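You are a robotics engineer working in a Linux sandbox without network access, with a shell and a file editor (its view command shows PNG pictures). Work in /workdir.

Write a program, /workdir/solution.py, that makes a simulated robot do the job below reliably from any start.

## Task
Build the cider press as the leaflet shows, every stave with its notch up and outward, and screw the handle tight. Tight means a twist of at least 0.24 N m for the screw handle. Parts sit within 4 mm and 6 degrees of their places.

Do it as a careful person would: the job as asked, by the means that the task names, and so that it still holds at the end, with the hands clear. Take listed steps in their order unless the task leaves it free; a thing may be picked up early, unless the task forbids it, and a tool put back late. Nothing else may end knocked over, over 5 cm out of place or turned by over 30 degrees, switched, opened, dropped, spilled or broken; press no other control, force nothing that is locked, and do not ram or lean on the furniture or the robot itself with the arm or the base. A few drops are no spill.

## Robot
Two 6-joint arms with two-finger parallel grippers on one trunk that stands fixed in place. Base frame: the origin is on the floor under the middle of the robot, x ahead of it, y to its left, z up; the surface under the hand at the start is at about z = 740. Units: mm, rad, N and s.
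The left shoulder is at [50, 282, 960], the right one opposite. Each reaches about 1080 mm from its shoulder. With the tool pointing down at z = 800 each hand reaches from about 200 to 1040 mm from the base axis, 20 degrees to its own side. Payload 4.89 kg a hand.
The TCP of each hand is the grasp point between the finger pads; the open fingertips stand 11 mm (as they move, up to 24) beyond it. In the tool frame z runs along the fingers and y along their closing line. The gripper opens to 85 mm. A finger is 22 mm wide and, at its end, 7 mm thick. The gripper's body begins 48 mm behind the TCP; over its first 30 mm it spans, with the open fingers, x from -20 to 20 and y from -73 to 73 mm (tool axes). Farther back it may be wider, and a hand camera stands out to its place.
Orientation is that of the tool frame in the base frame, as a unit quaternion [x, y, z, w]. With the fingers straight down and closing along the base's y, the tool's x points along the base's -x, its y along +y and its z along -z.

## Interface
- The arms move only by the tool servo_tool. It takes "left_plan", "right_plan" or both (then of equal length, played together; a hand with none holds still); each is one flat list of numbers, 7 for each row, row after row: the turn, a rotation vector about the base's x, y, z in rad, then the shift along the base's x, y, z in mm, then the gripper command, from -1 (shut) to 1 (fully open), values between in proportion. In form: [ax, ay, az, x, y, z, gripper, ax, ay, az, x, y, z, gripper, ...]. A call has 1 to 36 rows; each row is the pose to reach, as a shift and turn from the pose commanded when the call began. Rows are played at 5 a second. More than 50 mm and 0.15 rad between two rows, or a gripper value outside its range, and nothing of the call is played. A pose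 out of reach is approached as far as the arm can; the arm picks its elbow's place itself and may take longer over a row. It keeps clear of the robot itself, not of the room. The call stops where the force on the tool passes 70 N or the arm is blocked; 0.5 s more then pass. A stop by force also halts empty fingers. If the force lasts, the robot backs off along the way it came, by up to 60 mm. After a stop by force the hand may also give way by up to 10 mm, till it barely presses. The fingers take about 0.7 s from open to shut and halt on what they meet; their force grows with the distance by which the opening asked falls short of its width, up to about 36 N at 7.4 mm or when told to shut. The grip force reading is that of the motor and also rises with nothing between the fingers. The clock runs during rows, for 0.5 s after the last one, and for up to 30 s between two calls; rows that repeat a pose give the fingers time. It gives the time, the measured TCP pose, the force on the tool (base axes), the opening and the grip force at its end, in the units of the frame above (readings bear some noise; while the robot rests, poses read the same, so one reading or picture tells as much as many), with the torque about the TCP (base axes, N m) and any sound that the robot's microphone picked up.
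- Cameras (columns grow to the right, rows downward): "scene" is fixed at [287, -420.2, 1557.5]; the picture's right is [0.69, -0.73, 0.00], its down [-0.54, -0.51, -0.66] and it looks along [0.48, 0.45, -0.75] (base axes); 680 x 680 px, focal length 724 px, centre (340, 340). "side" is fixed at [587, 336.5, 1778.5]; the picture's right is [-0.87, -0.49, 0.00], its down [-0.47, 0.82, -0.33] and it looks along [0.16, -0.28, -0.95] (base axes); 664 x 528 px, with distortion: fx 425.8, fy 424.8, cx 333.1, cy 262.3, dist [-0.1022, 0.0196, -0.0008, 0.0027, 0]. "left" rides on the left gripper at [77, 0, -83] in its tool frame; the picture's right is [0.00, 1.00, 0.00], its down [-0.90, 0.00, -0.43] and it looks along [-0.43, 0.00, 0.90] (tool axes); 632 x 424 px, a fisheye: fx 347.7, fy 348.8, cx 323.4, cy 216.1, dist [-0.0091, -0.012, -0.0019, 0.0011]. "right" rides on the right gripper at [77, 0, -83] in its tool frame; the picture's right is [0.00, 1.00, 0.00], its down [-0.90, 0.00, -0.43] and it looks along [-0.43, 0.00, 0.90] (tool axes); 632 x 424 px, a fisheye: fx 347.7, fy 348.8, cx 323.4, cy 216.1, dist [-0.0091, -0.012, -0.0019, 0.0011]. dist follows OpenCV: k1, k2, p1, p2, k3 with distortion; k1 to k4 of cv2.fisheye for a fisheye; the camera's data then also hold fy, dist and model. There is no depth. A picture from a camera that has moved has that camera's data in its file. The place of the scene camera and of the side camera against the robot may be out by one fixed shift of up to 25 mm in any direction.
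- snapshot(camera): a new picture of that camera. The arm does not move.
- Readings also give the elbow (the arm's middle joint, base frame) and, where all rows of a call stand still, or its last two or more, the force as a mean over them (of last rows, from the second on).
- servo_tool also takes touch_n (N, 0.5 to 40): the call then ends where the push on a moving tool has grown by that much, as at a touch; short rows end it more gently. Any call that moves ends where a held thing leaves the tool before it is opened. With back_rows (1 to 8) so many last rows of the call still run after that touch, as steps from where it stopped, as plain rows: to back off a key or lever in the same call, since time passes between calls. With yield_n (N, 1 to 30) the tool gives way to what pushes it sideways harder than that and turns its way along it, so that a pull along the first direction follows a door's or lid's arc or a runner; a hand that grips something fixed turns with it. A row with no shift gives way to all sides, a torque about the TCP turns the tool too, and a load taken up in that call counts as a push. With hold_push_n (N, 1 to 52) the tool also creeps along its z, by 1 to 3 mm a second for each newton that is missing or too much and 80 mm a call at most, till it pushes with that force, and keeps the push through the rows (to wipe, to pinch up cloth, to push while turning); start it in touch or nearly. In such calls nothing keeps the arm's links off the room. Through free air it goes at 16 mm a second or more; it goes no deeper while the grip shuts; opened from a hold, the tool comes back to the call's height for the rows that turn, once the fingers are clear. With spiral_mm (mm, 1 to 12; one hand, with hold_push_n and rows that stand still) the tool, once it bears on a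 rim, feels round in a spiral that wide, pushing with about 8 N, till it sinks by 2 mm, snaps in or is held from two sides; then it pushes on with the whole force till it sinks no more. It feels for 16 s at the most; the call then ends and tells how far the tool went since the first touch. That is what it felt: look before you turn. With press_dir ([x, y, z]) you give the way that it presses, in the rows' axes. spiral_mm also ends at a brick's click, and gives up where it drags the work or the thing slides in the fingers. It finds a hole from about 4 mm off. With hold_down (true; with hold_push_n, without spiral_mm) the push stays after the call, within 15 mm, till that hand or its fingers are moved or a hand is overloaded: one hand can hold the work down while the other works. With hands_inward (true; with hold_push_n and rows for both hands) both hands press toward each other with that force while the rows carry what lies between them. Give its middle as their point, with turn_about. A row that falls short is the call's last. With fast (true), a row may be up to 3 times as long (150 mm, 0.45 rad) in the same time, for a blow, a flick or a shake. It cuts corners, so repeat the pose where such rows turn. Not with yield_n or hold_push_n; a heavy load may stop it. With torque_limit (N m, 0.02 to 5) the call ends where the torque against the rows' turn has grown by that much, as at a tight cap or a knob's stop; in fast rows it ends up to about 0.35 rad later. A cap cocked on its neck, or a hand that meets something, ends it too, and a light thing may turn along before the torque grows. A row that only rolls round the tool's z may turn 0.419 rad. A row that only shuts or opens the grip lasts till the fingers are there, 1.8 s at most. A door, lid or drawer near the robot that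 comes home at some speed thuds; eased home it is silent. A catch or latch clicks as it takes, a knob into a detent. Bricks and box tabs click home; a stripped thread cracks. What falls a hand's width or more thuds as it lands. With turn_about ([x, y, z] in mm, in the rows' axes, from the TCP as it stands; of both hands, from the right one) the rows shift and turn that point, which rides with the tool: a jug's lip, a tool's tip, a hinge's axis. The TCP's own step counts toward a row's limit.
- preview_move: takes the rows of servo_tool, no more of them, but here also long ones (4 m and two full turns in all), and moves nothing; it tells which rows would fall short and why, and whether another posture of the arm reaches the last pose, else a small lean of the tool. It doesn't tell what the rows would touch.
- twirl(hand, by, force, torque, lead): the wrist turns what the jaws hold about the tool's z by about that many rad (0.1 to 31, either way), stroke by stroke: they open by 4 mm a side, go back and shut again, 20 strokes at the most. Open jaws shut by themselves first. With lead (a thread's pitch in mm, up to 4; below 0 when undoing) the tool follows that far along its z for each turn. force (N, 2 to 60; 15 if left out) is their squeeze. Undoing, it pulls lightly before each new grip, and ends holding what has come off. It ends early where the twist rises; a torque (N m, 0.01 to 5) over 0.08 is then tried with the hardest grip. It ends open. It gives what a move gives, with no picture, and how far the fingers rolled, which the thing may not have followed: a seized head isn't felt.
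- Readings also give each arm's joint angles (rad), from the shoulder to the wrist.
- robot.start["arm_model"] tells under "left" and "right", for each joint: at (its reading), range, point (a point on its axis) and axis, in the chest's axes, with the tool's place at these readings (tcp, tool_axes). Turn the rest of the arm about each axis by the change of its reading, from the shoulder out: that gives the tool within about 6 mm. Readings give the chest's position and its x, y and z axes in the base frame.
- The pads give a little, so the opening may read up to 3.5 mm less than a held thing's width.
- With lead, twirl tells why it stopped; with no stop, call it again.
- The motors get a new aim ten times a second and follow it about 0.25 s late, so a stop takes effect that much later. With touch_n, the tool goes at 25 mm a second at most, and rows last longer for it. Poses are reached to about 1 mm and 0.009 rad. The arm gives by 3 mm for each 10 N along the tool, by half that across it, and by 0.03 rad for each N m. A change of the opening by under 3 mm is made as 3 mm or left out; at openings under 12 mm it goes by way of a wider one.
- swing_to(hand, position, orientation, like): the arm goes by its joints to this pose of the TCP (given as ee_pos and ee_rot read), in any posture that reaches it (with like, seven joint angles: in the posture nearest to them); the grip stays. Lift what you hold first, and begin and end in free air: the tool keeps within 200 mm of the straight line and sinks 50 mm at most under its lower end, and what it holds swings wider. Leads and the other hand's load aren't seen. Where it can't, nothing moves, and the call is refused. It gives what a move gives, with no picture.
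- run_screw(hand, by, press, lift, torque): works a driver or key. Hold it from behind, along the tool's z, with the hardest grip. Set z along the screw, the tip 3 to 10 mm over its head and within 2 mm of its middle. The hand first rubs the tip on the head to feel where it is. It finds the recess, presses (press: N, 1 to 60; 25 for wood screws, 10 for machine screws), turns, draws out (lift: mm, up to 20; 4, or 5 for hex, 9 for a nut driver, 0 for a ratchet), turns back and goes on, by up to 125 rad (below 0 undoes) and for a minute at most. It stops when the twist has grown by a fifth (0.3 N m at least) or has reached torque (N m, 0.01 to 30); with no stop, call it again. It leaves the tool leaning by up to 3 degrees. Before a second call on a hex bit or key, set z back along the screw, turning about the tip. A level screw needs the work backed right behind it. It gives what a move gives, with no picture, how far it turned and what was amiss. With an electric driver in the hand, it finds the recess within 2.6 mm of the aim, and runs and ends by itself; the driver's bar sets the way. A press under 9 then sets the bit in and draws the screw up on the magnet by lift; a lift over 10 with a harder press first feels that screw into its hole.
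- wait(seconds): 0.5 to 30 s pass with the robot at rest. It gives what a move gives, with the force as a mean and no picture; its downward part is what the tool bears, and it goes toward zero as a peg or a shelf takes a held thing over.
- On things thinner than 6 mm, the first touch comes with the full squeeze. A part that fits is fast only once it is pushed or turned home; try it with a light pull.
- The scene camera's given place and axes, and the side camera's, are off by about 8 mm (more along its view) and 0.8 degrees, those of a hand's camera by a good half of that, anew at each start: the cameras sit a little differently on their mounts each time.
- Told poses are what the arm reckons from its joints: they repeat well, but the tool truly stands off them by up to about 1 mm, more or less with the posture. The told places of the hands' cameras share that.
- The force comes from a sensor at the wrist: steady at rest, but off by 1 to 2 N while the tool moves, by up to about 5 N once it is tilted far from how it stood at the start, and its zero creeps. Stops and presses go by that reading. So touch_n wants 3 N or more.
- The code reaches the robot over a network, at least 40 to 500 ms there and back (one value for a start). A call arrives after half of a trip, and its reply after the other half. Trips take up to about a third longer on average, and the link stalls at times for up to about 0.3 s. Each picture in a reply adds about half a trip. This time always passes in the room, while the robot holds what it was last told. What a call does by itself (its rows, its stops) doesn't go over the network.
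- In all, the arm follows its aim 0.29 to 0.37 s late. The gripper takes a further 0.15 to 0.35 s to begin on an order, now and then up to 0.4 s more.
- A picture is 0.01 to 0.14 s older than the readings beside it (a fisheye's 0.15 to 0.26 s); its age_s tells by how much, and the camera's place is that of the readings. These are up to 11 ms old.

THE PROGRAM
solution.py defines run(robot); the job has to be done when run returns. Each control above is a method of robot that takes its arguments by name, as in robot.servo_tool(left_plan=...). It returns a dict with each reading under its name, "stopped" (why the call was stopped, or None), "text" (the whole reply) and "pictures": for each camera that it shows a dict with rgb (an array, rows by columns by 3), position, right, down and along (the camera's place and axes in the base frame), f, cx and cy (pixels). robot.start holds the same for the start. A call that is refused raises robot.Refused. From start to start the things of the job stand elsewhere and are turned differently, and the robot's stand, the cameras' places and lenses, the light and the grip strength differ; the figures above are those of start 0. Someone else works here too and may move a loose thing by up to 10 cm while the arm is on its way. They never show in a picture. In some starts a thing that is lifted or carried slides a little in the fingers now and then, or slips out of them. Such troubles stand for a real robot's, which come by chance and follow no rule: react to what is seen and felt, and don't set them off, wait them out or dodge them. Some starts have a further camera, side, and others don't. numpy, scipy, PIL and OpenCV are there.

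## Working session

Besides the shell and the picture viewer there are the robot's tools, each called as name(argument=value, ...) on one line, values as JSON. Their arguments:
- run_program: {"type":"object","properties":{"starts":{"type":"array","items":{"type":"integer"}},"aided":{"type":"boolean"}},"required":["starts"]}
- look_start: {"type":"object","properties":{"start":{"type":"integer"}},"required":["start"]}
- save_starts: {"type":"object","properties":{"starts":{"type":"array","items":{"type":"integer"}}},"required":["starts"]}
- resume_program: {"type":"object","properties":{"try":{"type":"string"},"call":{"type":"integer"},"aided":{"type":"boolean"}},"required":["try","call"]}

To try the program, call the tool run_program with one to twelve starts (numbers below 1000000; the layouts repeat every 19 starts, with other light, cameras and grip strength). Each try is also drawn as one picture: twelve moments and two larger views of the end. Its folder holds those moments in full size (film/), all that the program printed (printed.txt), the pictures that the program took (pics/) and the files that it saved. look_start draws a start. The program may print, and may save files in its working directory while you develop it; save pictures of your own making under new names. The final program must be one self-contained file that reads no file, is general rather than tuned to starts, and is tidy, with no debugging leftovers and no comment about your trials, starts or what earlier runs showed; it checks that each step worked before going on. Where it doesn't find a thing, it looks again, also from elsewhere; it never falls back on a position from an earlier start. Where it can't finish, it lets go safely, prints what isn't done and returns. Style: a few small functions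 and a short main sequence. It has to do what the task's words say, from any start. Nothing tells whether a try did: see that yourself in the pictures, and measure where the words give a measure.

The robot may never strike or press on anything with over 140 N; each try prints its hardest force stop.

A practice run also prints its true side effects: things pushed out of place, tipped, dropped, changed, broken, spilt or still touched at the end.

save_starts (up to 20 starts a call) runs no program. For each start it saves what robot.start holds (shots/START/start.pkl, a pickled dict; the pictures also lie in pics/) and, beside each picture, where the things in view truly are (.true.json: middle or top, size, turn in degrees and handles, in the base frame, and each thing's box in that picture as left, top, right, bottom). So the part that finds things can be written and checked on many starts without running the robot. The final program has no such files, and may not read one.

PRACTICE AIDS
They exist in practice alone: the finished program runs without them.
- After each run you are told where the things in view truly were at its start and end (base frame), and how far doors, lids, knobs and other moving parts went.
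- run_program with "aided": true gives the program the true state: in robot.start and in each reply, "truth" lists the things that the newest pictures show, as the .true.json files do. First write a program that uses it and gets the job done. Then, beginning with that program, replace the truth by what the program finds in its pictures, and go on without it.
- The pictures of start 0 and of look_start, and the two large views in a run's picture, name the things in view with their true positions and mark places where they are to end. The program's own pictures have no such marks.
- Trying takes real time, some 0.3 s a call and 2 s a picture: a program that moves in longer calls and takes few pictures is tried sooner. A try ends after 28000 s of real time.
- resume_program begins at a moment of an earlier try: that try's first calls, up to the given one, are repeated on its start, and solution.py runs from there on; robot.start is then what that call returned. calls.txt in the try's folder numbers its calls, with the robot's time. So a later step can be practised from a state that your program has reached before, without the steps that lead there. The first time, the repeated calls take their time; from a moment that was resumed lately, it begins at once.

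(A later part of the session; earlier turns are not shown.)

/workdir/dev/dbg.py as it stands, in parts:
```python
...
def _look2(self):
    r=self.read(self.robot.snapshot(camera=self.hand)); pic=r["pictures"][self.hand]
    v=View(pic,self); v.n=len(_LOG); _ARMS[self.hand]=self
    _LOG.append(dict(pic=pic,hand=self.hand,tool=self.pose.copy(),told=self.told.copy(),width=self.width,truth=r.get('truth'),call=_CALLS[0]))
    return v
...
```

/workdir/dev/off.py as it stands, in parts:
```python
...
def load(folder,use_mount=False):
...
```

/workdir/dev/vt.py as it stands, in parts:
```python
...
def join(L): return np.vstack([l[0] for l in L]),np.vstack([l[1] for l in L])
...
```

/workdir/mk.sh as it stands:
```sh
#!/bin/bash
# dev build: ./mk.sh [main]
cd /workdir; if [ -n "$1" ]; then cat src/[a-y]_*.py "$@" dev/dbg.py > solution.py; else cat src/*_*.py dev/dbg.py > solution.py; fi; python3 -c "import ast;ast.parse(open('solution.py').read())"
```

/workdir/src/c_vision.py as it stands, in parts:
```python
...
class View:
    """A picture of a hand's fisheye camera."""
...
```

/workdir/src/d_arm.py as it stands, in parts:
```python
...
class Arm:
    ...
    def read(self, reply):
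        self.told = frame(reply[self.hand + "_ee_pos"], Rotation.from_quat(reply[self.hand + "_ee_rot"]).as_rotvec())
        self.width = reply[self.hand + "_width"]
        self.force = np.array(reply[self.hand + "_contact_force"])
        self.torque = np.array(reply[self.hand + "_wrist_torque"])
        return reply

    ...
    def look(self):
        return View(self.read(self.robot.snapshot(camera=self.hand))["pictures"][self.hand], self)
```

```bash
cd /workdir && python3 - <<'E'
import re
s=open('src/d_arm.py').read()
s=s.replace('''        return View(self.read(self.robot.snapshot(camera=self.hand))["pictures"][self.hand], self)''','''        self.read(self.robot.wait(seconds=0.5))
        return View(self.robot.snapshot(camera=self.hand)["pictures"][self.hand], self)''')
open('src/d_arm.py','w').write(s)
s=open('dev/dbg.py').read()
s=s.replace('''    r=self.read(self.robot.snapshot(camera=self.hand)); pic''','''    self.read(self.robot.wait(seconds=0.5)); r=self.robot.snapshot(camera=self.hand); pic''')
open('dev/dbg.py','w').write(s)
E
./mk.sh dev/e5lib.py dev/e6.py; cat dev/e5.py | sed -n 108,150p
```

```text
def run(robot):
    bench = Bench(robot)
    bench.set_up()
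    pan = bench.pan
    plate, hoop, block, washer, handle = [bench.named(n)[0] for n in "plate hoop block washer handle".split()]
    arm, grip, local = choose(bench, plate, flat(z=40), [tool_at((5.8, 0, 80), 0, 35 * DEG, 30)], 55, 175)
    pick(bench, arm, plate, grip, 55, 40, 30)
    place(bench, arm, plate, local, 175, 160, 55, 120)
    for k in range(12):
        free = [s for s in bench.named("stave") if s.on is not pan]
        options = [(s, a, stave_grip(side)) for s in free for a in bench.arms for side in (1, -1)]
        target = pan.pose @ SOCKETS[k]
        s, arm, grip = max(options, key=lambda o: min(60, o[1].slack(o[0].pose @ o[2], target @ o[2], raised(target, 125) @ o[2])) + 20 * (o[0].pose[1, 3] * o[1].side > 0))
        log('== stave', k, arm.hand, s.pose)
        pick(bench, arm, s, grip, 22, 30, 35)
        place(bench, arm, s, SOCKETS[k], 125, 16, 18)
    arm, grip, local = choose(bench, hoop, flat(z=116), [tool_at((95.5, 0, 3), h * pi / 2, 0, 3) for h in (1, -1)], 16, 100)
    pick(bench, arm, hoop, grip, 18, 35, 40)
    place(bench, arm, hoop, local, 100, 20, 16)
    arm, grip, local = choose(bench, block, flat(z=144), [tool_at((0, 0, 10), 0, l * DEG, 44) for l in (0, 25)], 65, 70)
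    pick(bench, arm, block, grip, 65, 40, 30)
    place(bench, arm, block, local, 70, 56, 60, 60)
    arm, grip, local = choose(bench, washer, flat(z=172), [tool_at((0, 0, 2), 0, 0, 40), tool_at((4, 0, 5.8), 0, 20 * DEG, 40)], 60, 45)
    pick(bench, arm, washer, grip, 60, 25, 30)
    place(bench, arm, washer, local, 45, 28, 56, 40)
    arm, grip, local = choose(bench, handle, flat(z=182), [tool_at((0, 0, 22), h, 0, 32) for h in (0, pi / 2)], 52, 35)
    pick(bench, arm, handle, grip, 52, 28, 30)
    place(bench, arm, handle, local, 35, 18, 52, 40, False)
    for by in (3, 6.3, 6.3, 12, 12, 6):
        r = arm.read(robot.twirl(hand=arm.hand, by=by, force=20, torque=0.33, lead=3))
        log('twirl', by, rel(pan.pose, arm.pose), arm.width, arm.force, arm.torque, r['stopped'], r['text'].split('chest axes')[1].split('\n', 1)[1:])
        arm.opening = arm.width
        arm.look()
        if r['stopped']: break
    arm.grip(60)
    arm.move(raised(arm.pose, 60))
    arm.look()
    for arm in bench.arms:
        bench.park(arm)
```

run_program(starts=[3])

```text
start 3: the program crashed; ended at 401 s after 218 calls; force stops 0; side effects: none; picture: runs/009_start3/film.png
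truly, at the start (base frame, mm): cider press pan middle [533.0, 58.0, 840.0], turned -108.0 degrees; basket stave middle [570.0, 434.0, 806.0], turned -164.0 degrees; basket stave middle [580.0, 398.0, 806.0], turned -164.0 degrees; basket stave middle [591.0, 361.0, 806.0], turned -164.0 degrees; basket stave middle [602.0, 325.0, 806.0], turned -164.0 degrees; basket stave middle [612.0, 288.0, 806.0], turned -164.0 degrees; basket stave middle [623.0, 252.0, 806.0], turned -164.0 degrees; basket stave middle [631.0, -144.0, 806.0], turned 175.0 degrees; basket stave middle [627.0, -182.0, 806.0], turned 175.0 degrees; basket stave middle [624.0, -220.0, 806.0], turned 175.0 degrees; basket stave middle [620.0, -258.0, 806.0], turned 175.0 degrees; basket stave middle [617.0, -296.0, 806.0], turned 175.0 degrees; basket stave middle [613.0, -333.0, 806.0], turned 175.0 degrees; basket hoop middle [385.0, 350.0, 750.0], turned -4.0 degrees; pressing plate middle [477.0, -160.0, 792.0], turned -102.0 degrees; pressing block middle [450.0, -373.0, 754.0], turned 68.0 degrees
truly, at the end (base frame, mm): cider press pan middle [533.0, 58.0, 840.0], turned -108.0 degrees; basket stave middle [570.0, 434.0, 806.0], turned -164.0 degrees; basket stave middle [580.0, 398.0, 806.0], turned -164.0 degrees; basket stave middle [591.0, 361.0, 806.0], turned -164.0 degrees; basket stave middle [602.0, 325.0, 806.0], turned -164.0 degrees; basket stave middle [612.0, 288.0, 806.0], turned -164.0 degrees; basket stave middle [623.0, 252.0, 806.0], turned -164.0 degrees; basket stave middle [631.0, -144.0, 806.0], turned 175.0 degrees; basket stave middle [627.0, -182.0, 806.0], turned 175.0 degrees; basket stave middle [624.0, -220.0, 806.0], turned 175.0 degrees; basket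 stave middle [620.0, -258.0, 806.0], turned 175.0 degrees; basket stave middle [617.0, -296.0, 806.0], turned 175.0 degrees; basket stave middle [613.0, -333.0, 806.0], turned 175.0 degrees; basket hoop middle [387.0, 349.0, 750.0], turned -5.0 degrees; pressing plate middle [477.0, -160.0, 792.0], turned -102.0 degrees; pressing block middle [450.0, -373.0, 754.0], turned 68.0 degrees
Traceback (most recent call last):
  File "solution.py", line 834, in run
    try: _run(_Count(robot))
         ~~~~^^^^^^^^^^^^^^^
  File "solution.py", line 779, in run
    arm.move(raised(hoop.pose @ grip, 35))
    ~~~~~~~~^^^^^^^^^^^^^^^^^^^^^^^^^^^^^^
  File "solution.py", line 498, in move
    return self.play([pose for start, goal in legs for pose in self.path(start, goal, step)], **options)
           ~~~~~~~~~^^^^^^^^^^^^^^^^^^^^^^^^^^^^^^^^^^^^^^^^^^^^^^^^^^^^^^^^^^^^^^^^^^^^^^^^^^^^^^^^^^^^
  File "solution.py", line 489, in play
    reply = self.read(self.robot.servo_tool(**{self.hand + "_plan": np.ravel(rows).tolist()}, **options))
                      ~~~~~~~~~~~~~~~~~~~~~^^^^^^^^^^^^^^^^^^^^^^^^^^^^^^^^^^^^^^^^^^^^^^^^^^^^^^^^^^^^^
  File "solution.py", line 827, in g
    r=f(**kw)
Refused: row 1 steps farther than a row can; nothing moved
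```

```bash
cd /workdir && cat runs/009_start3/log.txt; python3 - <<'E'
import pickle,numpy as np
from scipy.spatial.transform import Rotation as R
np.set_printoptions(precision=2,suppress=True,linewidth=200)
o=pickle.load(open('runs/009_start3/moves.pkl','rb'))
prev=None
for k,(d,p0,p1,p2) in enumerate(o):
    if k<24 or k>50: print(k,d,'err1',p1[:3,3]-p0[:3,3]-d,'err2',p2[:3,3]-p0[:3,3]-d,'rot',np.degrees(R.from_matrix(p2[:3,:3]@p0[:3,:3].T).as_rotvec()))
cum=np.cumsum([x[0] for x in o],0)
e=np.array([x[3][:3,3] for x in o])-o[0][1][:3,3]-cum
print(e[::3].T)
E
```

```text
32: calibrated right 0.93 [544.8 54.1 739.9|0.0 -0.0 12.0] [77.0 1.7 -83.3|-19.9 -19.9 88.9]
45: calibrated left 0.91 [545.3 53.2 739.6|0.0 0.0 12.1] [75.2 2.9 -78.4|-20.2 -19.6 87.9]
45: spout (0.02 0.00 0.01 0.02 0.00 0.00 0.00 0.00 0.23 0.00 0.00 0.01)
45: find [622.0 -238.8 740.1|0.0 0.0 174.5] 0.81 4677
45: find [595.6 342.7 740.8|-0.0 -0.0 -163.5] 0.79 3006
45: find [383.9 349.6 740.9|-0.0 -0.0 175.7] 0.73 1276
45: find [477.3 -159.5 739.8|-0.0 0.0 -0.0] 0.91 1253
45: find [450.1 -373.6 740.2|-0.0 -0.0 68.0] 0.91 409
45: find [354.9 -300.4 739.3|0.0 0.0 73.3] 0.87 418
45: find [371.2 -130.2 739.8|0.0 0.0 -0.0] 0.97 407
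169: find [384.4 350.4 740.7|-0.0 -0.0 175.6] 0.78 496
172:   fit hoop 15 [0.2 0.4 0.2|0.0 0.0 -0.2] 0.81 310
174: == K None [-0.2 -0.6 -0.4|0.0 0.0 0.1] 2.80
177: K lift 0.28 [5.0 -0.6 -23.7|2.8 -14.6 2.5] 0.00
181: K slow 0.31 [3.8 -1.9 -19.2|5.1 -12.6 3.9] 0.00
184: K fast 0.32 [8.0 3.1 -32.5|6.1 -17.9 2.3] 0.00
187: K wait 0.37 [8.2 2.5 -36.2|3.3 -16.4 1.4] 0.00
193: find [387.5 350.1 740.3|-0.0 -0.0 175.7] 0.73 458
196:   fit hoop 21 [0.1 0.0 0.6|-0.0 0.0 -0.1] 0.70 251
198: == C None [0.5 -0.3 -47.5|-0.0 -0.2 0.1] 0.00
201: C lift 0.32 [5.4 -1.6 -63.1|-1.3 -5.6 -0.5] 0.00
205: C slow 0.37 [13.5 -9.1 -72.8|-6.2 -14.2 -0.3] 0.00
208: C fast 0.37 [12.9 -9.3 -72.6|-6.7 -14.1 -0.9] 0.00
211: C wait 0.36 [12.7 -9.2 -72.8|-6.8 -14.5 -1.1] 0.00
217: find [387.3 350.2 740.6|-0.0 -0.0 175.5] 0.76 486
0 [0.17 0.41 0.17] err1 [-0.07 -0.41 -0.07] err2 [-0.07 -0.41 -0.07] rot [0.25 0.01 0.03]
1 [-1.3   0.91  0.45] err1 [ 0.3  -0.41  0.65] err2 [ 0.3  -0.41  0.65] rot [0. 0. 0.]
2 [-1.07  1.16  0.73] err1 [ 0.17  0.54 -0.73] err2 [ 0.17  0.54 -0.73] rot [0. 0. 0.]
3 [2.94 0.28 5.47] err1 [-0.44  0.22  0.13] err2 [-0.44  0.22  0.03] rot [0. 0. 0.]
4 [-0.37 -0.08 -0.24] err1 [0.37 0.08 0.24] err2 [0.37 0.08 0.24] rot [0. 0. 0.]
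5 [ 0.6   0.04 -0.29] err1 [ 0.4  -0.74  0.19] err2 [ 0.4  -0.64  0.19] rot [0. 0. 0.]
6 [-1.56 -0.51  0.02] err1 [-0.24  0.41 -0.02] err2 [-0.14  0.41 -0.02] rot [0. 0. 0.]
7 [-2.76 12.94 10.07] err1 [-0.74 -0.24 -0.37] err2 [-0.74 -0.34 -0.37] rot [0. 0. 0.]
8 [-1.36 -0.94 -0.09] err1 [0.86 0.24 0.09] err2 [0.86 0.24 0.09] rot [0. 0. 0.]
9 [-0.42  0.21  0.22] err1 [-0.38  0.19 -0.12] err2 [-0.38  0.19 -0.12] rot [0. 0. 0.]
10 [ 4.24 -2.22 -0.76] err1 [-0.44  0.02  0.36] err2 [-0.44  0.02  0.46] rot [0. 0. 0.]
11 [20.43  6.47  6.63] err1 [0.47 0.03 0.17] err2 [0.37 0.03 0.27] rot [0. 0. 0.]
12 [-0.26 -0.82  0.08] err1 [-0.04 -0.18  0.02] err2 [-0.04 -0.18  0.02] rot [0. 0. 0.]
13 [ 0.11 -1.23 -0.68] err1 [ 0.29 -0.07 -0.02] err2 [ 0.29 -0.07 -0.02] rot [0. 0. 0.]
14 [-0.14 -1.89 -0.2 ] err1 [-0.16 -0.21 -0.1 ] err2 [-0.16 -0.21 -0.1 ] rot [0. 0. 0.]
15 [ 0.95  0.36 -5.06] err1 [ 0.05  0.54 -0.24] err2 [-0.05  0.54 -0.24] rot [-0.1  -0.05 -0.02]
16 [0.3  0.45 0.16] err1 [-0.3  -0.45 -0.16] err2 [-0.3  -0.45 -0.16] rot [0. 0. 0.]
17 [-0.82  0.73 -0.5 ] err1 [-0.38 -0.13  0.7 ] err2 [-0.38 -0.13  0.7 ] rot [0. 0. 0.]
18 [ 1.76 -2.14  1.83] err1 [ 0.54  1.14 -0.93] err2 [ 0.54  1.14 -0.83] rot [0.1  0.05 0.02]
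19 [ -0.2  -12.49  -3.14] err1 [ 0.1  -0.81  0.14] err2 [ 0.   -0.71  0.14] rot [0. 0. 0.]
20 [ 0.03  0.14 -0.49] err1 [-0.03 -0.14  0.49] err2 [-0.03 -0.14  0.49] rot [0. 0. 0.]
21 [-1.11  0.2  -0.47] err1 [ 0.21  0.5  -0.73] err2 [ 0.21  0.4  -0.73] rot [0. 0. 0.]
22 [ 0.47  1.52 -3.3 ] err1 [ 0.13 -0.62  0.7 ] err2 [ 0.13 -0.62  0.7 ] rot [0. 0. 0.]
23 [ 2.54 12.25 -2.98] err1 [ 0.06  0.05 -0.42] err2 [ 0.06  0.05 -0.42] rot [0. 0. 0.]
51 [  0.   0. -10.] err1 [ 0.7 -0.5  0.2] err2 [ 0.8 -0.5  0.3] rot [0. 0. 0.]
52 [ 0.  0. 10.] err1 [ 0.1 -0.2 -0.6] err2 [ 0.  -0.2 -0.7] rot [0. 0. 0.]
53 [ 0.  0. 10.] err1 [-0.3  0.3  0.5] err2 [-0.3  0.3  0.5] rot [0. 0. 0.]
54 [  0.   0. -10.] err1 [ 0.1 -0.1  0.5] err2 [ 0.  -0.1  0.6] rot [0. 0. 0.]
55 [  0.   0. -10.] err1 [-0.2  0.  -0.7] err2 [-0.2  0.  -0.7] rot [0. 0. 0.]
56 [ 0.  0. 10.] err1 [ 0.1 -0.1  0.4] err2 [0.1 0.  0.3] rot [0. 0. 0.]
57 [ 0.  0. 10.] err1 [ 0.   0.  -0.4] err2 [ 0.   0.  -0.5] rot [0. 0. 0.]
58 [  0.   0. -10.] err1 [-0.1  0.2  0.6] err2 [-0.2  0.2  0.6] rot [0. 0. 0.]
59 [  0.   0. -10.] err1 [-0.1  0.  -0.2] err2 [-0.1  0.  -0.2] rot [0. 0. 0.]
[[-0.07 -0.04  0.6   0.33  0.22  0.3   0.17  0.35  0.14  0.33  0.03  0.36  0.1   0.1  -0.1   0.1   0.1   0.5   0.2   0.1 ]
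 [-0.41 -0.06 -0.21 -0.12 -0.24  0.03  0.59  0.14 -0.3   0.15 -0.15 -0.77 -0.8   0.2   0.1   0.   -0.2  -0.4  -0.4  -0.4 ]
 [-0.07 -0.11  0.31 -0.09  0.65  0.3   0.01 -0.1  -0.25  0.03 -0.03  0.03  0.18  0.3   0.5   0.7   0.5   0.5   0.9   0.  ]]
```

```bash
cd /workdir && python3 - <<'E'
import re
t=open('runs/009_start3/raw.txt').read().split('## ')[1:]
for b in t:
    n=int(b.split()[0])
    if 166<=n<=218:
        L=b.split('\n')
        keep=[l for l in L if not re.match(r'(right|chest|left_elbow|left_wrist|time)',l)]
        print(' | '.join(keep)[:420])
E
python3 dev/show.py 009_start3 3 0.6 plain 15 16 17 21 22 23
```

```text
166 wait {'seconds': 1.0} | left_ee_pos: [530.0, 233.9, 988.9] | left_ee_rot: [-0.473, 0.864, 0.085, 0.153] | left_contact_force: [0.1, -0.5, 1.7] | left_mean force: [0.2, -0.31, 1.79] | left_width: 42.4 | left_finger_force: 0.1 | left_joint angles: [0.269, 0.07, 0.0, 1.974, 2.15, 1.906, 1.253] | 
167 servo_tool {} | left_ee_pos: [479.5, 341.4, 894.9] | left_ee_rot: [-0.678, 0.735, -0.001, 0.001] | left_contact_force: [-0.2, 0.1, 1.3] | left_width: 17.6 | left_finger_force: 0.0 | left_joint angles: [-0.134, 0.002, 0.0, 2.253, 2.26, 1.569, 1.356] | left joints allow a turn about the tool's z of: [4.363, -1.571] | 
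168 wait {'seconds': 0.5} | left_ee_pos: [479.6, 341.3, 895.1] | left_ee_rot: [-0.678, 0.735, -0.001, 0.001] | left_contact_force: [-0.2, -0.1, 0.8] | left_mean force: [-0.29, -0.09, 1.31] | left_width: 17.6 | left_finger_force: 0.0 | left_joint angles: [-0.134, 0.002, 0.0, 2.253, 2.26, 1.571, 1.356] | 
170 servo_tool {} | left_ee_pos: [479.3, 341.9, 800.4] | left_ee_rot: [-0.681, 0.732, 0.0, 0.0] | left_contact_force: [0.4, -0.4, 1.2] | left_width: 17.6 | left_finger_force: 0.1 | left_joint angles: [-0.136, 0.229, 0.0, 2.351, 2.58, 1.571, 1.363] | left joints allow a turn about the tool's z of: [4.363, -1.571] | 
171 wait {'seconds': 0.5} | left_ee_pos: [479.5, 341.9, 800.6] | left_ee_rot: [-0.681, 0.732, -0.001, 0.001] | left_contact_force: [0.6, -0.5, 1.4] | left_mean force: [0.39, -0.55, 1.23] | left_width: 17.6 | left_finger_force: 0.1 | left_joint angles: [-0.136, 0.227, 0.0, 2.353, 2.581, 1.571, 1.363] | 
173 servo_tool {'touch_n': 6} | left_ee_pos: [480.9, 342.4, 765.8] | left_ee_rot: [-0.678, 0.735, 0.0, 0.0] | left_contact_force: [0.0, 0.2, 1.0] | left_width: 17.6 | left_finger_force: 0.0 | left_joint angles: [-0.136, 0.332, 0.0, 2.367, 2.698, 1.571, 1.354] | left joints allow a turn about the tool's z of: [4.363, -1.571] | 
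174 servo_tool {} | left_ee_pos: [480.9, 342.4, 765.8] | left_ee_rot: [-0.678, 0.735, 0.0, 0.0] | left_contact_force: [-0.9, -0.2, 1.1] | left_mean force: [-0.53, -0.06, 1.42] | left_width: 2.8 | left_finger_force: 17.5 | left_joint angles: [-0.136, 0.332, 0.0, 2.367, 2.698, 1.571, 1.354] | left joints allow a turn about the tool's z of: [4.363, -1.571] | 
175 servo_tool {} | left_ee_pos: [480.9, 342.4, 804.9] | left_ee_rot: [-0.678, 0.735, 0.001, -0.002] | left_contact_force: [-0.3, 0.2, 0.9] | left_width: 0.0 | left_finger_force: 18.0 | left_joint angles: [-0.136, 0.218, 0.0, 2.34, 2.553, 1.571, 1.354] | left joints allow a turn about the tool's z of: [4.363, -1.571] | stopped in row 9 (left hand): the held thing left the tool; the commanded pose is now the measured 
176 wait {'seconds': 0.5} | left_ee_pos: [480.9, 342.4, 804.7] | left_ee_rot: [-0.678, 0.735, 0.001, -0.002] | left_contact_force: [-0.3, 0.4, 0.7] | left_mean force: [-0.34, 0.21, 0.81] | left_width: 0.0 | left_finger_force: 17.5 | left_joint angles: [-0.136, 0.218, 0.0, 2.34, 2.553, 1.571, 1.354] | 
178 servo_tool {} | left_ee_pos: [481.0, 342.6, 966.0] | left_ee_rot: [-0.678, 0.735, 0.001, -0.001] | left_contact_force: [-0.3, -0.4, 0.4] | left_width: 0.0 | left_finger_force: 18.2 | left_joint angles: [-0.136, -0.105, 0.0, 2.136, 2.03, 1.571, 1.354] | left joints allow a turn about the tool's z of: [4.363, -1.571] | 
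179 servo_tool {} | left_ee_pos: [480.8, 342.0, 825.9] | left_ee_rot: [-0.678, 0.735, 0.001, -0.001] | left_contact_force: [-0.1, -0.3, 1.6] | left_width: 0.0 | left_finger_force: 17.7 | left_joint angles: [-0.136, 0.162, 0.0, 2.325, 2.485, 1.571, 1.356] | left joints allow a turn about the tool's z of: [4.363, -1.571] | 
180 wait {'seconds': 0.5} | left_ee_pos: [480.8, 342.1, 826.0] | left_ee_rot: [-0.678, 0.735, 0.001, -0.001] | left_contact_force: [-0.1, -0.3, 0.9] | left_mean force: [-0.24, -0.26, 1.17] | left_width: 0.0 | left_finger_force: 18.3 | left_joint angles: [-0.136, 0.162, 0.0, 2.325, 2.485, 1.571, 1.354] | 
182 servo_tool {} | left_ee_pos: [480.8, 342.2, 825.9] | left_ee_rot: [-0.678, 0.735, -0.001, 0.002] | left_contact_force: [-0.5, -0.3, 1.4] | left_width: 0.0 | left_finger_force: 18.0 | left_joint angles: [-0.136, 0.161, 0.0, 2.33, 2.496, 1.571, 1.354] | left joints allow a turn about the tool's z of: [4.363, -1.571] | 
183 wait {'seconds': 0.5} | left_ee_pos: [480.7, 342.2, 825.9] | left_ee_rot: [-0.678, 0.735, -0.001, 0.002] | left_contact_force: [-0.7, -0.3, 1.3] | left_mean force: [-0.49, -0.25, 1.36] | left_width: 0.0 | left_finger_force: 18.1 | left_joint angles: [-0.136, 0.161, 0.0, 2.33, 2.496, 1.571, 1.354] | 
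185 wait {'seconds': 15} | left_ee_pos: [480.8, 342.2, 825.9] | left_ee_rot: [-0.678, 0.735, -0.001, 0.002] | left_contact_force: [-0.3, -0.3, 1.6] | left_mean force: [-0.56, -0.29, 1.46] | left_width: 0.0 | left_finger_force: 18.0 | left_joint angles: [-0.136, 0.161, 0.0, 2.33, 2.496, 1.571, 1.354] | 
186 wait {'seconds': 0.5} | left_ee_pos: [480.8, 342.2, 825.9] | left_ee_rot: [-0.678, 0.735, -0.001, 0.002] | left_contact_force: [-0.6, -0.5, 1.6] | left_mean force: [-0.61, -0.27, 1.54] | left_width: 0.0 | left_finger_force: 17.4 | left_joint angles: [-0.136, 0.161, 0.0, 2.33, 2.496, 1.571, 1.354] | 
188 servo_tool {} | left_ee_pos: [481.0, 342.4, 783.6] | left_ee_rot: [-0.678, 0.735, -0.001, 0.001] | left_contact_force: [-9.8, -0.4, 43.8] | left_width: 0.0 | left_finger_force: 18.0 | left_joint angles: [-0.136, 0.281, 0.0, 2.358, 2.641, 1.571, 1.354] | left joints allow a turn about the tool's z of: [4.363, -1.571] | 
189 servo_tool {} | left_ee_pos: [481.9, 342.9, 783.8] | left_ee_rot: [-0.678, 0.735, -0.001, 0.001] | left_contact_force: [-0.5, -0.4, 0.7] | left_mean force: [-0.54, -0.36, 1.1] | left_width: 18.0 | left_finger_force: 0.0 | left_joint angles: [-0.138, 0.278, 0.0, 2.358, 2.637, 1.571, 1.353] | left joints allow a turn about the tool's z of: [4.363, -1.571] | 
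190 servo_tool {} | left_ee_pos: [481.1, 343.0, 828.7] | left_ee_rot: [-0.678, 0.735, -0.001, 0.001] | left_contact_force: [-0.3, -0.4, 0.4] | left_width: 18.0 | left_finger_force: 0.1 | left_joint angles: [-0.138, 0.154, 0.0, 2.327, 2.482, 1.571, 1.353] | left joints allow a turn about the tool's z of: [4.363, -1.571] | 
191 servo_tool {} | left_ee_pos: [308.1, 355.7, 893.6] | left_ee_rot: [0.039, 0.999, 0.002, -0.002] | left_contact_force: [-0.6, -0.4, 1.0] | left_width: 60.4 | left_finger_force: 0.1 | left_joint angles: [-0.291, -0.562, 0.0, 2.621, 2.056, 1.576, -0.37] | left joints allow a turn about the tool's z of: [2.618, -3.316] | 
192 wait {'seconds': 0.5} | left_ee_pos: [308.1, 355.7, 893.6] | left_ee_rot: [0.039, 0.999, 0.002, -0.002] | left_contact_force: [-0.5, -0.1, 1.2] | left_mean force: [-0.41, -0.3, 1.19] | left_width: 60.4 | left_finger_force: 0.0 | left_joint angles: [-0.291, -0.562, 0.0, 2.621, 2.056, 1.576, -0.37] | 
194 servo_tool {} | left_ee_pos: [310.8, 354.9, 811.1] | left_ee_rot: [0.039, 0.999, 0.0, 0.001] | left_contact_force: [0.1, -0.6, 1.0] | left_width: 60.4 | left_finger_force: 0.2 | left_joint angles: [-0.291, -0.258, 0.0, 2.775, 2.519, 1.569, -0.37] | left hand out of reach, approached as far as the arm can: row 3 (row 3: the arm would meet the robot's body; short by 13.0 mm and 0.0 rad) | left joints allow a turn a
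195 wait {'seconds': 0.5} | left_ee_pos: [310.5, 354.8, 811.2] | left_ee_rot: [0.039, 0.999, 0.0, 0.002] | left_contact_force: [0.3, -0.7, 1.4] | left_mean force: [0.22, -0.64, 1.37] | left_width: 60.4 | left_finger_force: 0.1 | left_joint angles: [-0.291, -0.258, 0.0, 2.775, 2.52, 1.569, -0.37] | 
197 servo_tool {'touch_n': 6} | left_ee_pos: [310.5, 354.8, 811.2] | left_ee_rot: [0.039, 0.999, 0.0, 0.002] | left_contact_force: [0.1, -0.5, 1.5] | left_width: 60.4 | left_finger_force: 0.0 | left_joint angles: [-0.291, -0.258, 0.0, 2.775, 2.52, 1.569, -0.37] | left hand out of reach, approached as far as the arm can: row 1 (row 1: the arm would meet the robot's body; short by 4.0 mm and 0.0 rad) | left joints allo
198 servo_tool {} | left_ee_pos: [310.5, 354.8, 811.2] | left_ee_rot: [0.039, 0.999, 0.0, 0.002] | left_contact_force: [0.4, -0.7, 1.2] | left_mean force: [0.2, -0.68, 1.37] | left_width: 0.0 | left_finger_force: 18.0 | left_joint angles: [-0.291, -0.258, 0.0, 2.775, 2.52, 1.569, -0.37] | left joints allow a turn about the tool's z of: [2.618, 0.0] | 
199 servo_tool {} | left_ee_pos: [310.5, 355.1, 860.8] | left_ee_rot: [0.039, 0.999, 0.0, 0.003] | left_contact_force: [-0.1, -0.5, 0.6] | left_width: 0.0 | left_finger_force: 18.0 | left_joint angles: [-0.293, -0.471, 0.0, 2.688, 2.222, 1.569, -0.372] | left joints allow a turn about the tool's z of: [2.618, -3.316] | 
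200 wait {'seconds': 0.5} | left_ee_pos: [310.5, 355.1, 860.7] | left_ee_rot: [0.039, 0.999, 0.0, 0.002] | left_contact_force: [-0.2, -0.6, 0.8] | left_mean force: [-0.17, -0.51, 0.77] | left_width: 0.0 | left_finger_force: 17.5 | left_joint angles: [-0.293, -0.471, 0.0, 2.688, 2.222, 1.569, -0.372] | 
202 servo_tool {} | left_ee_pos: [310.0, 354.2, 1010.9] | left_ee_rot: [0.039, 0.999, -0.001, 0.003] | left_contact_force: [0.2, -0.7, 1.0] | left_width: 0.0 | left_finger_force: 17.7 | left_joint angles: [-0.291, -0.691, 0.0, 2.351, 1.663, 1.569, -0.37] | left joints allow a turn about the tool's z of: [2.618, -3.316] | 
203 servo_tool {} | left_ee_pos: [310.6, 355.4, 872.2] | left_ee_rot: [0.039, 0.999, 0.0, 0.002] | left_contact_force: [0.0, -0.5, 1.7] | left_width: 0.0 | left_finger_force: 18.2 | left_joint angles: [-0.293, -0.503, 0.0, 2.665, 2.166, 1.569, -0.372] | left joints allow a turn about the tool's z of: [2.618, -3.316] | 
204 wait {'seconds': 0.5} | left_ee_pos: [310.6, 355.4, 872.4] | left_ee_rot: [0.039, 0.999, 0.0, 0.002] | left_contact_force: [-0.2, -0.2, 1.6] | left_mean force: [-0.12, -0.4, 1.66] | left_width: 0.0 | left_finger_force: 17.5 | left_joint angles: [-0.293, -0.504, 0.0, 2.665, 2.166, 1.569, -0.372] | 
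206 servo_tool {} | left_ee_pos: [310.8, 354.4, 870.4] | left_ee_rot: [0.039, 0.999, 0.0, 0.002] | left_contact_force: [0.2, 0.0, 1.4] | left_width: 0.0 | left_finger_force: 17.3 | left_joint angles: [-0.29, -0.497, 0.0, 2.667, 2.173, 1.569, -0.368] | left joints allow a turn about the tool's z of: [2.618, -3.316] | 
207 wait {'seconds': 0.5} | left_ee_pos: [310.8, 354.4, 870.4] | left_ee_rot: [0.039, 0.999, 0.0, 0.002] | left_contact_force: [0.3, 0.0, 1.5] | left_mean force: [0.34, -0.15, 1.51] | left_width: 0.0 | left_finger_force: 18.1 | left_joint angles: [-0.29, -0.499, 0.0, 2.669, 2.173, 1.569, -0.368] | 
209 wait {'seconds': 15} | left_ee_pos: [310.8, 354.4, 870.4] | left_ee_rot: [0.039, 0.999, 0.0, 0.002] | left_contact_force: [0.3, -0.2, 1.6] | left_mean force: [0.39, -0.22, 1.44] | left_width: 0.0 | left_finger_force: 18.2 | left_joint angles: [-0.29, -0.497, 0.0, 2.669, 2.173, 1.569, -0.368] | 
210 wait {'seconds': 0.5} | left_ee_pos: [310.8, 354.4, 870.4] | left_ee_rot: [0.039, 0.999, 0.0, 0.002] | left_contact_force: [0.4, -0.1, 1.3] | left_mean force: [0.37, -0.23, 1.48] | left_width: 0.0 | left_finger_force: 17.7 | left_joint angles: [-0.29, -0.497, 0.0, 2.669, 2.173, 1.569, -0.368] | 
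212 servo_tool {} | left_ee_pos: [311.0, 354.9, 814.6] | left_ee_rot: [0.039, 0.999, 0.0, 0.002] | left_contact_force: [-0.1, -0.8, 1.1] | left_width: 0.0 | left_finger_force: 18.0 | left_joint angles: [-0.291, -0.276, 0.0, 2.77, 2.498, 1.569, -0.37] | left joints allow a turn about the tool's z of: [2.618, -3.316] | 
213 servo_tool {} | left_ee_pos: [311.0, 355.0, 814.6] | left_ee_rot: [0.039, 0.999, 0.0, 0.002] | left_contact_force: [-0.2, -0.5, 1.2] | left_mean force: [-0.25, -0.75, 1.26] | left_width: 60.4 | left_finger_force: 0.1 | left_joint angles: [-0.291, -0.276, 0.0, 2.77, 2.499, 1.569, -0.37] | left joints allow a turn about the tool's z of: [2.618, -3.316] | 
214 servo_tool {} | left_ee_pos: [310.2, 354.5, 874.6] | left_ee_rot: [0.039, 0.999, 0.0, 0.003] | left_contact_force: [-0.2, -0.7, 0.9] | left_width: 60.4 | left_finger_force: 0.1 | left_joint angles: [-0.291, -0.513, 0.0, 2.662, 2.154, 1.569, -0.37] | left joints allow a turn about the tool's z of: [2.618, -3.316] | 
215 servo_tool {} | left_ee_pos: [297.3, 357.9, 899.5] | left_ee_rot: [0.038, 0.994, -0.005, 0.098] | left_contact_force: [0.0, 0.0, 1.1] | left_width: 60.4 | left_finger_force: 0.1 | left_joint angles: [-0.445, -0.88, 0.0, 2.737, 2.026, 1.471, -0.513] | left hand out of reach, approached as far as the arm can: row 5 (row 5: the arm would meet the robot's body; short by 33.0 mm and 0.07 rad) | left joints allow a tur
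216 wait {'seconds': 0.5} | left_ee_pos: [297.3, 358.1, 899.3] | left_ee_rot: [0.038, 0.995, -0.005, 0.097] | left_contact_force: [-0.1, -0.2, 1.2] | left_mean force: [0.24, -0.2, 1.29] | left_width: 60.4 | left_finger_force: 0.0 | left_joint angles: [-0.443, -0.878, 0.0, 2.737, 2.026, 1.471, -0.513]
```

View /workdir/v/a.png

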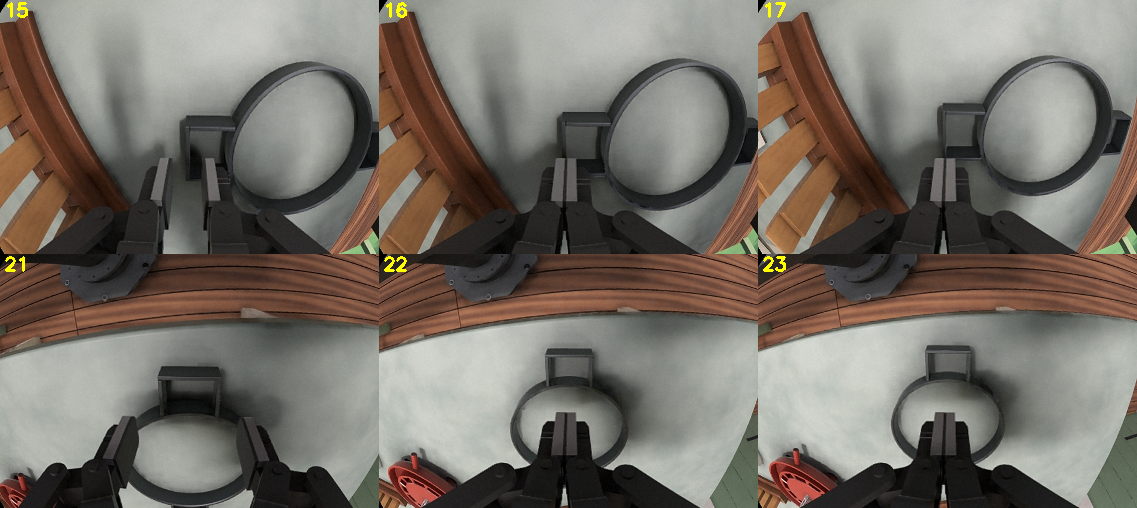

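```bash
cd /workdir && cat dev/reach.py | head -30; cat tab.py; python3 tab.py | head -60
```

```text
exec(open('/workdir/dev/off.py').read())
import json
def truth(s):
    T={}
    for f in glob.glob(f'/workdir/shots/{s%19}/pics/*.true.json'):
        for t in json.load(open(f))['things']: T[(t['name'],tuple(t['centre']))]=t
    return list(T.values())
class R: pass
for s in range(19):
    r=R(); r.start=pickle.load(open(f'shots/{s}/start.pkl','rb'))
    arms=[Arm(r,'left'),Arm(r,'right')]
    T=truth(s); g=lambda n:[flat(t['centre'][0],t['centre'][1],t['foot_top_z'][0],t['yaw']*DEG) for t in T if n in t['name']]
    pan=g('pan')[0]@flat(0,12.5,0); staves=g('stave')
    socks=[pan@flat(yaw=k*pi/6)@flat(60.5,0,26) for k in range(12)]
    out=[]
    for top,leans in ((950,(20,)),(890,(20,)),(890,(20,30)),(800,(20,30))):
        grips=[tool_at((-2.5,h*(3.2 if l==20 else 6),95.3),h*pi/2,l*DEG,8) for h in (1,-1) for l in leans]
        sl=lambda P,top: np.array([[a.slack(p@gr,raised(p,top-p[2,3])@gr) for a in arms for gr in grips] for p in P])
        A,B=sl(staves,min(top,800) if top<900 else top),sl(socks,top)
        M=np.minimum(A[:,None],B[None]).max(2)
        i,j=linear_sum_assignment(np.exp(-M/15))
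        out.append(int(M[i,j].min()))
    def best(P,Q,grips,up):
        return [int(max(min(max(a.slack(p@gr,raised(p,40)@gr) for p in P),max(a.slack(q@gr,raised(q,up)@gr) for q in Q)) for gr in grips)) for a in arms]
    rnd=lambda p,n=24:[p@flat(yaw=k*2*pi/n) for k in range(n)]
    o2=[best(rnd(g('plate')[0]),rnd(raised(pan,40)),[tool_at((5.8,0,80),0,35*DEG,30)],170),
        best(rnd(g('hoop')[0],2),rnd(raised(pan,116),2),[tool_at((95.5,0,4),h*pi/2,0,3) for h in(1,-1)],95),
        best(rnd(g('block')[0],2),rnd(raised(pan,144),2),[tool_at((0,0,8),0,0,44)],65),
        [int(min(a.slack(tool_at(pan[:3,3]+[0,0,230],0,0,32)),999)) for a in arms]]
    print(s,pan[:2,3].round(),len(staves),out,o2)
import json,glob,pickle,numpy as np
for s in range(19):
    T={}
    for f in glob.glob(f'shots/{s}/pics/*.true.json'):
        for t in json.load(open(f))['things']:
            T[(t['name'],tuple(t['centre']))]=t
    d=pickle.load(open(f'shots/{s}/start.pkl','rb'))
    print('==',s,list(d['pictures']),d['left_ee_pos'],d['left_ee_rot'],d['right_ee_pos'],d['chest position'],d['chest axes'][0])
    st=[t for t in T.values() if t['name']=='basket stave']
    st.sort(key=lambda t:-t['centre'][1])
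    for t in T.values():
        if t['name']!='basket stave': print('  ',t['name'],t['centre'],t['size'],t['yaw'],t['foot_top_z'])
    print('   staves',len(st),[(t['centre'][0],t['centre'][1],t['yaw']) for t in st][::1], st[0]['size'],st[0]['foot_top_z'])
== 0 ['scene', 'right', 'left', 'side'] [593.1, 247.3, 1034.2] [0.0, 1.0, 0.0, 0.0] [714.8, -357.4, 1030.2] [0.2, 0.0, 959.9] [1.0, -0.0002, 0.0]
   cider press pan [752.0, 99.0, 840.0] [202.0, 227.0, 200.0] -85.0 [740.0, 940.0]
   basket hoop [680.0, 374.0, 750.0] [194.0, 134.0, 20.0] 100.0 [740.0, 760.0]
   pressing plate [714.0, -131.0, 792.0] [103.0, 103.0, 104.0] -87.0 [740.0, 844.0]
   pressing block [688.0, -355.0, 754.0] [90.0, 44.0, 28.0] 21.0 [740.0, 768.0]
   staves 12 [(878.0, 444.0, 165.0), (869.0, 408.0, 165.0), (859.0, 371.0, 165.0), (849.0, 334.0, 165.0), (840.0, 297.0, 165.0), (830.0, 260.0, 165.0), (834.0, -132.0, -179.0), (834.0, -170.0, -179.0), (835.0, -208.0, -179.0), (835.0, -246.0, -179.0), (835.0, -284.0, -179.0), (836.0, -322.0, -179.0)] [13.0, 24.0, 112.0] [750.0, 862.0]
== 1 ['scene', 'right', 'left', 'side'] [587.4, 265.1, 1025.0] [0.0, 1.0, 0.0, 0.0] [515.1, -220.1, 1107.6] [0.1, 0.1, 959.9] [1.0, -0.0002, 0.0]
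   cider press pan [475.0, 180.0, 840.0] [202.0, 227.0, 200.0] -80.0 [740.0, 940.0]
   basket hoop [391.0, 421.0, 750.0] [194.0, 134.0, 20.0] 11.0 [740.0, 760.0]
   pressing plate [476.0, -62.0, 792.0] [103.0, 103.0, 104.0] -172.0 [740.0, 844.0]
   pressing block [792.0, -174.0, 754.0] [90.0, 44.0, 28.0] -67.0 [740.0, 768.0]
   staves 12 [(560.0, 532.0, -177.0), (562.0, 494.0, -177.0), (564.0, 456.0, -177.0), (566.0, 418.0, -177.0), (568.0, 380.0, -177.0), (569.0, 342.0, -177.0), (590.0, -53.0, 179.0), (589.0, -91.0, 179.0), (589.0, -129.0, 179.0), (588.0, -167.0, 179.0), (587.0, -205.0, 179.0), (586.0, -243.0, 179.0)] [13.0, 24.0, 112.0] [750.0, 862.0]
== 2 ['scene', 'right', 'left', 'side'] [550.5, 106.0, 1055.0] [0.0, 1.0, 0.0, 0.0] [642.6, -489.1, 1067.7] [-0.1, 0.0, 960.0] [1.0, -0.0002, 0.0]
   cider press pan [476.0, -38.0, 840.0] [202.0, 227.0, 200.0] 89.0 [740.0, 940.0]
   basket hoop [531.0, 242.0, 750.0] [194.0, 134.0, 20.0] -146.0 [740.0, 760.0]
   pressing plate [453.0, -227.0, 792.0] [103.0, 103.0, 104.0] -77.0 [740.0, 844.0]
   pressing block [562.0, -513.0, 754.0] [90.0, 44.0, 28.0] -106.0 [740.0, 768.0]
   staves 12 [(742.0, 351.0, -179.0), (742.0, 313.0, -179.0), (742.0, 275.0, -179.0), (743.0, 237.0, -179.0), (743.0, 199.0, -179.0), (743.0, 161.0, -179.0), (758.0, -146.0, 174.0), (754.0, -184.0, 174.0), (750.0, -221.0, 174.0), (746.0, -259.0, 174.0), (742.0, -297.0, 174.0), (738.0, -335.0, 174.0)] [13.0, 24.0, 112.0] [750.0, 862.0]
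== 3 ['scene', 'right', 'left', 'side'] [608.7, 280.0, 1022.4] [0.0, 1.0, -0.001, 0.0] [597.2, -281.9, 1109.4] [-0.1, -0.1, 959.9] [1.0, -0.0002, 0.0]
   cider press pan [533.0, 58.0, 840.0] [202.0, 227.0, 200.0] -108.0 [740.0, 940.0]
   basket hoop [385.0, 350.0, 750.0] [194.0, 134.0, 20.0] -4.0 [740.0, 760.0]
   pressing plate [477.0, -160.0, 792.0] [103.0, 103.0, 104.0] -102.0 [740.0, 844.0]
   pressing block [450.0, -373.0, 754.0] [90.0, 44.0, 28.0] 68.0 [740.0, 768.0]
   staves 12 [(570.0, 434.0, -164.0), (580.0, 398.0, -164.0), (591.0, 361.0, -164.0), (602.0, 325.0, -164.0), (612.0, 288.0, -164.0), (623.0, 252.0, -164.0), (631.0, -144.0, 175.0), (627.0, -182.0, 175.0), (624.0, -220.0, 175.0), (620.0, -258.0, 175.0), (617.0, -296.0, 175.0), (613.0, -333.0, 175.0)] [13.0, 24.0, 112.0] [750.0, 862.0]
== 4 ['scene', 'right', 'left', 'side'] [573.9, 288.8, 1102.6] [0.0, 1.0, 0.0, 0.0] [664.7, -197.5, 1014.4] [0.1, -0.1, 960.1] [1.0, -0.0002, 0.0]
   cider press pan [433.0, 98.0, 840.0] [202.0, 227.0, 200.0] -82.0 [740.0, 940.0]
   basket hoop [423.0, 406.0, 750.0] [194.0, 134.0, 20.0] -17.0 [740.0, 760.0]
   pressing plate [446.0, -104.0, 792.0] [103.0, 103.0, 104.0] -90.0 [740.0, 844.0]
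   pressing block [408.0, -380.0, 754.0] [90.0, 44.0, 28.0] -19.0 [740.0, 768.0]
   staves 12 [(598.0, 484.0, -175.0), (601.0, 447.0, -175.0), (605.0, 409.0, -175.0), (608.0, 371.0, -175.0), (611.0, 333.0, -175.0), (614.0, 295.0, -175.0), (556.0, -79.0, -162.0), (568.0, -116.0, -162.0), (580.0, -152.0, -162.0), (592.0, -188.0, -162.0), (604.0, -224.0, -162.0), (616.0, -260.0, -162.0)] [13.0, 24.0, 112.0] [750.0, 862.0]
== 5 ['scene', 'right', 'left', 'side'] [553.9, 87.5, 1062.4] [0.0, 1.0, 0.0, 0.0] [648.8, -431.6, 1085.1] [0.0, -0.4, 959.9] [1.0, 0.0, 0.0]
   cider press pan [407.0, -12.0, 840.0] [202.0, 227.0, 200.0] -81.0 [740.0, 940.0]
   basket hoop [328.0, 255.0, 750.0] [194.0, 134.0, 20.0] 36.0 [740.0, 760.0]
   pressing plate [410.0, -200.0, 792.0] [103.0, 103.0, 104.0] -90.0 [740.0, 844.0]
   pressing block [430.0, -409.0, 754.0] [90.0, 44.0, 28.0] 82.0 [740.0, 768.0]
   staves 12 [(548.0, 377.0, 168.0), (540.0, 340.0, 168.0), (532.0, 303.0, 168.0), (524.0, 266.0, 168.0), (517.0, 228.0, 168.0), (509.0, 191.0, 168.0), (532.0, -208.0, -176.0), (535.0, -246.0, -176.0), (537.0, -284.0, -176.0), (539.0, -322.0, -176.0), (542.0, -360.0, -176.0), (544.0, -398.0, -176.0)] [13.0, 24.0, 112.0] [750.0, 862.0]
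== 6 ['scene', 'right', 'left', 'side'] [627.8, 220.0, 1034.7] [0.0, 1.0, 0.0, 0.001] [572.2, -309.5, 1102.0] [-0.1, -0.1, 960.0] [1.0, -0.0002, 0.0]
   cider press pan [640.0, 43.0, 840.0] [202.0, 227.0, 200.0] 94.0 [740.0, 940.0]
   basket hoop [459.0, 289.0, 750.0] [194.0, 134.0, 20.0] 75.0 [740.0, 760.0]
   pressing plate [603.0, -207.0, 792.0] [103.0, 103.0, 104.0] -87.0 [740.0, 844.0]
   pressing block [644.0, -427.0, 754.0] [90.0, 44.0, 28.0] 143.0 [740.0, 768.0]
   staves 12 [(667.0, 391.0, 174.0), (663.0, 353.0, 174.0), (659.0, 316.0, 174.0), (655.0, 278.0, 174.0), (651.0, 240.0, 174.0), (647.0, 202.0, 174.0), (733.0, -112.0, 174.0), (729.0, -150.0, 174.0), (725.0, -187.0, 174.0), (721.0, -225.0, 174.0), (717.0, -263.0, 174.0), (713.0, -301.0, 174.0)] [13.0, 24.0, 112.0] [750.0, 862.0]
== 7 ['scene', 'right', 'left', 'side'] [631.1, 308.5, 1102.4] [0.0, 1.0, 0.0, 0.0] [647.6, -265.0, 1055.8] [-0.0, -0.1, 960.0] [1.0, -0.0002, 0.0]
   cider press pan [552.0, 94.0, 840.0] [202.0, 227.0, 200.0] 112.0 [740.0, 940.0]
   basket hoop [465.0, 373.0, 750.0] [194.0, 134.0, 20.0] -96.0 [740.0, 760.0]
   pressing plate [515.0, -154.0, 792.0] [103.0, 103.0, 104.0] 68.0 [740.0, 844.0]
   pressing block [427.0, -323.0, 754.0] [90.0, 44.0, 28.0] 96.0 [740.0, 768.0]
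   staves 12 [(626.0, 528.0, -173.0), (631.0, 490.0, -173.0), (635.0, 452.0, -173.0), (640.0, 415.0, -173.0), (644.0, 377.0, -173.0), (648.0, 339.0, -173.0), (681.0, -131.0, 169.0), (674.0, -168.0, 169.0), (666.0, -206.0, 169.0), (659.0, -243.0, 169.0), (652.0, -280.0, 169.0), (645.0, -318.0, 169.0)] [13.0, 24.0, 112.0] [750.0, 862.0]
== 8 ['scene', 'right', 'left', 'side'] [537.1, 161.2, 1040.1] [0.0, 1.0, 0.0, 0.001] [672.7, -388.5, 1041.7] [0.0, 0.1, 960.0] [1.0, -0.0002, 0.0]
   cider press pan [538.0, 40.0, 840.0] [202.0, 227.0, 200.0] -93.0 [740.0, 940.0]
   basket hoop [488.0, 315.0, 750.0] [194.0, 134.0, 20.0] -107.0 [740.0, 760.0]
   pressing plate [620.0, -185.0, 792.0] [103.0, 103.0, 104.0] -89.0 [740.0, 844.0]
   pressing block [612.0, -379.0, 754.0] [90.0, 44.0, 28.0] -105.0 [740.0, 768.0]
   staves 12 [(712.0, 379.0, -163.0), (724.0, 342.0, -163.0), (735.0, 306.0, -163.0), (746.0, 270.0, -163.0), (758.0, 234.0, -163.0), (769.0, 197.0, -163.0), (769.0, -116.0, 168.0), (761.0, -153.0, 168.0), (753.0, -190.0, 168.0), (745.0, -227.0, 168.0), (738.0, -265.0, 168.0), (730.0, -302.0, 168.0)] [13.0, 24.0, 112.0] [750.0, 862.0]
== 9 ['scene', 'right', 'left', 'side'] [586.3, 280.3, 1062.6] [0.001, 1.0, 0.0, 0.0] [588.8, -247.5, 1043.0] [-0.0, 0.0, 960.0] [1.0, -0.0002, 0.0]
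   cider press pan [829.0, 88.0, 840.0] [202.0, 227.0, 200.0] 176.0 [740.0, 940.0]
   basket hoop [649.0, 447.0, 750.0] [194.0, 134.0, 20.0] -92.0 [740.0, 760.0]
   pressing plate [712.0, -112.0, 792.0] [103.0, 103.0, 104.0] -95.0 [740.0, 844.0]
   pressing block [719.0, -296.0, 754.0] [90.0, 44.0, 28.0] 56.0 [740.0, 768.0]
   staves 12 [(917.0, 438.0, 155.0), (901.0, 404.0, 155.0), (885.0, 369.0, 155.0), (869.0, 335.0, 155.0), (853.0, 300.0, 155.0), (838.0, 266.0, 155.0), (830.0, -93.0, -177.0), (831.0, -131.0, -177.0), (833.0, -169.0, -177.0), (835.0, -207.0, -177.0), (837.0, -245.0, -177.0), (839.0, -282.0, -177.0)] [13.0, 24.0, 112.0] [750.0, 862.0]
```

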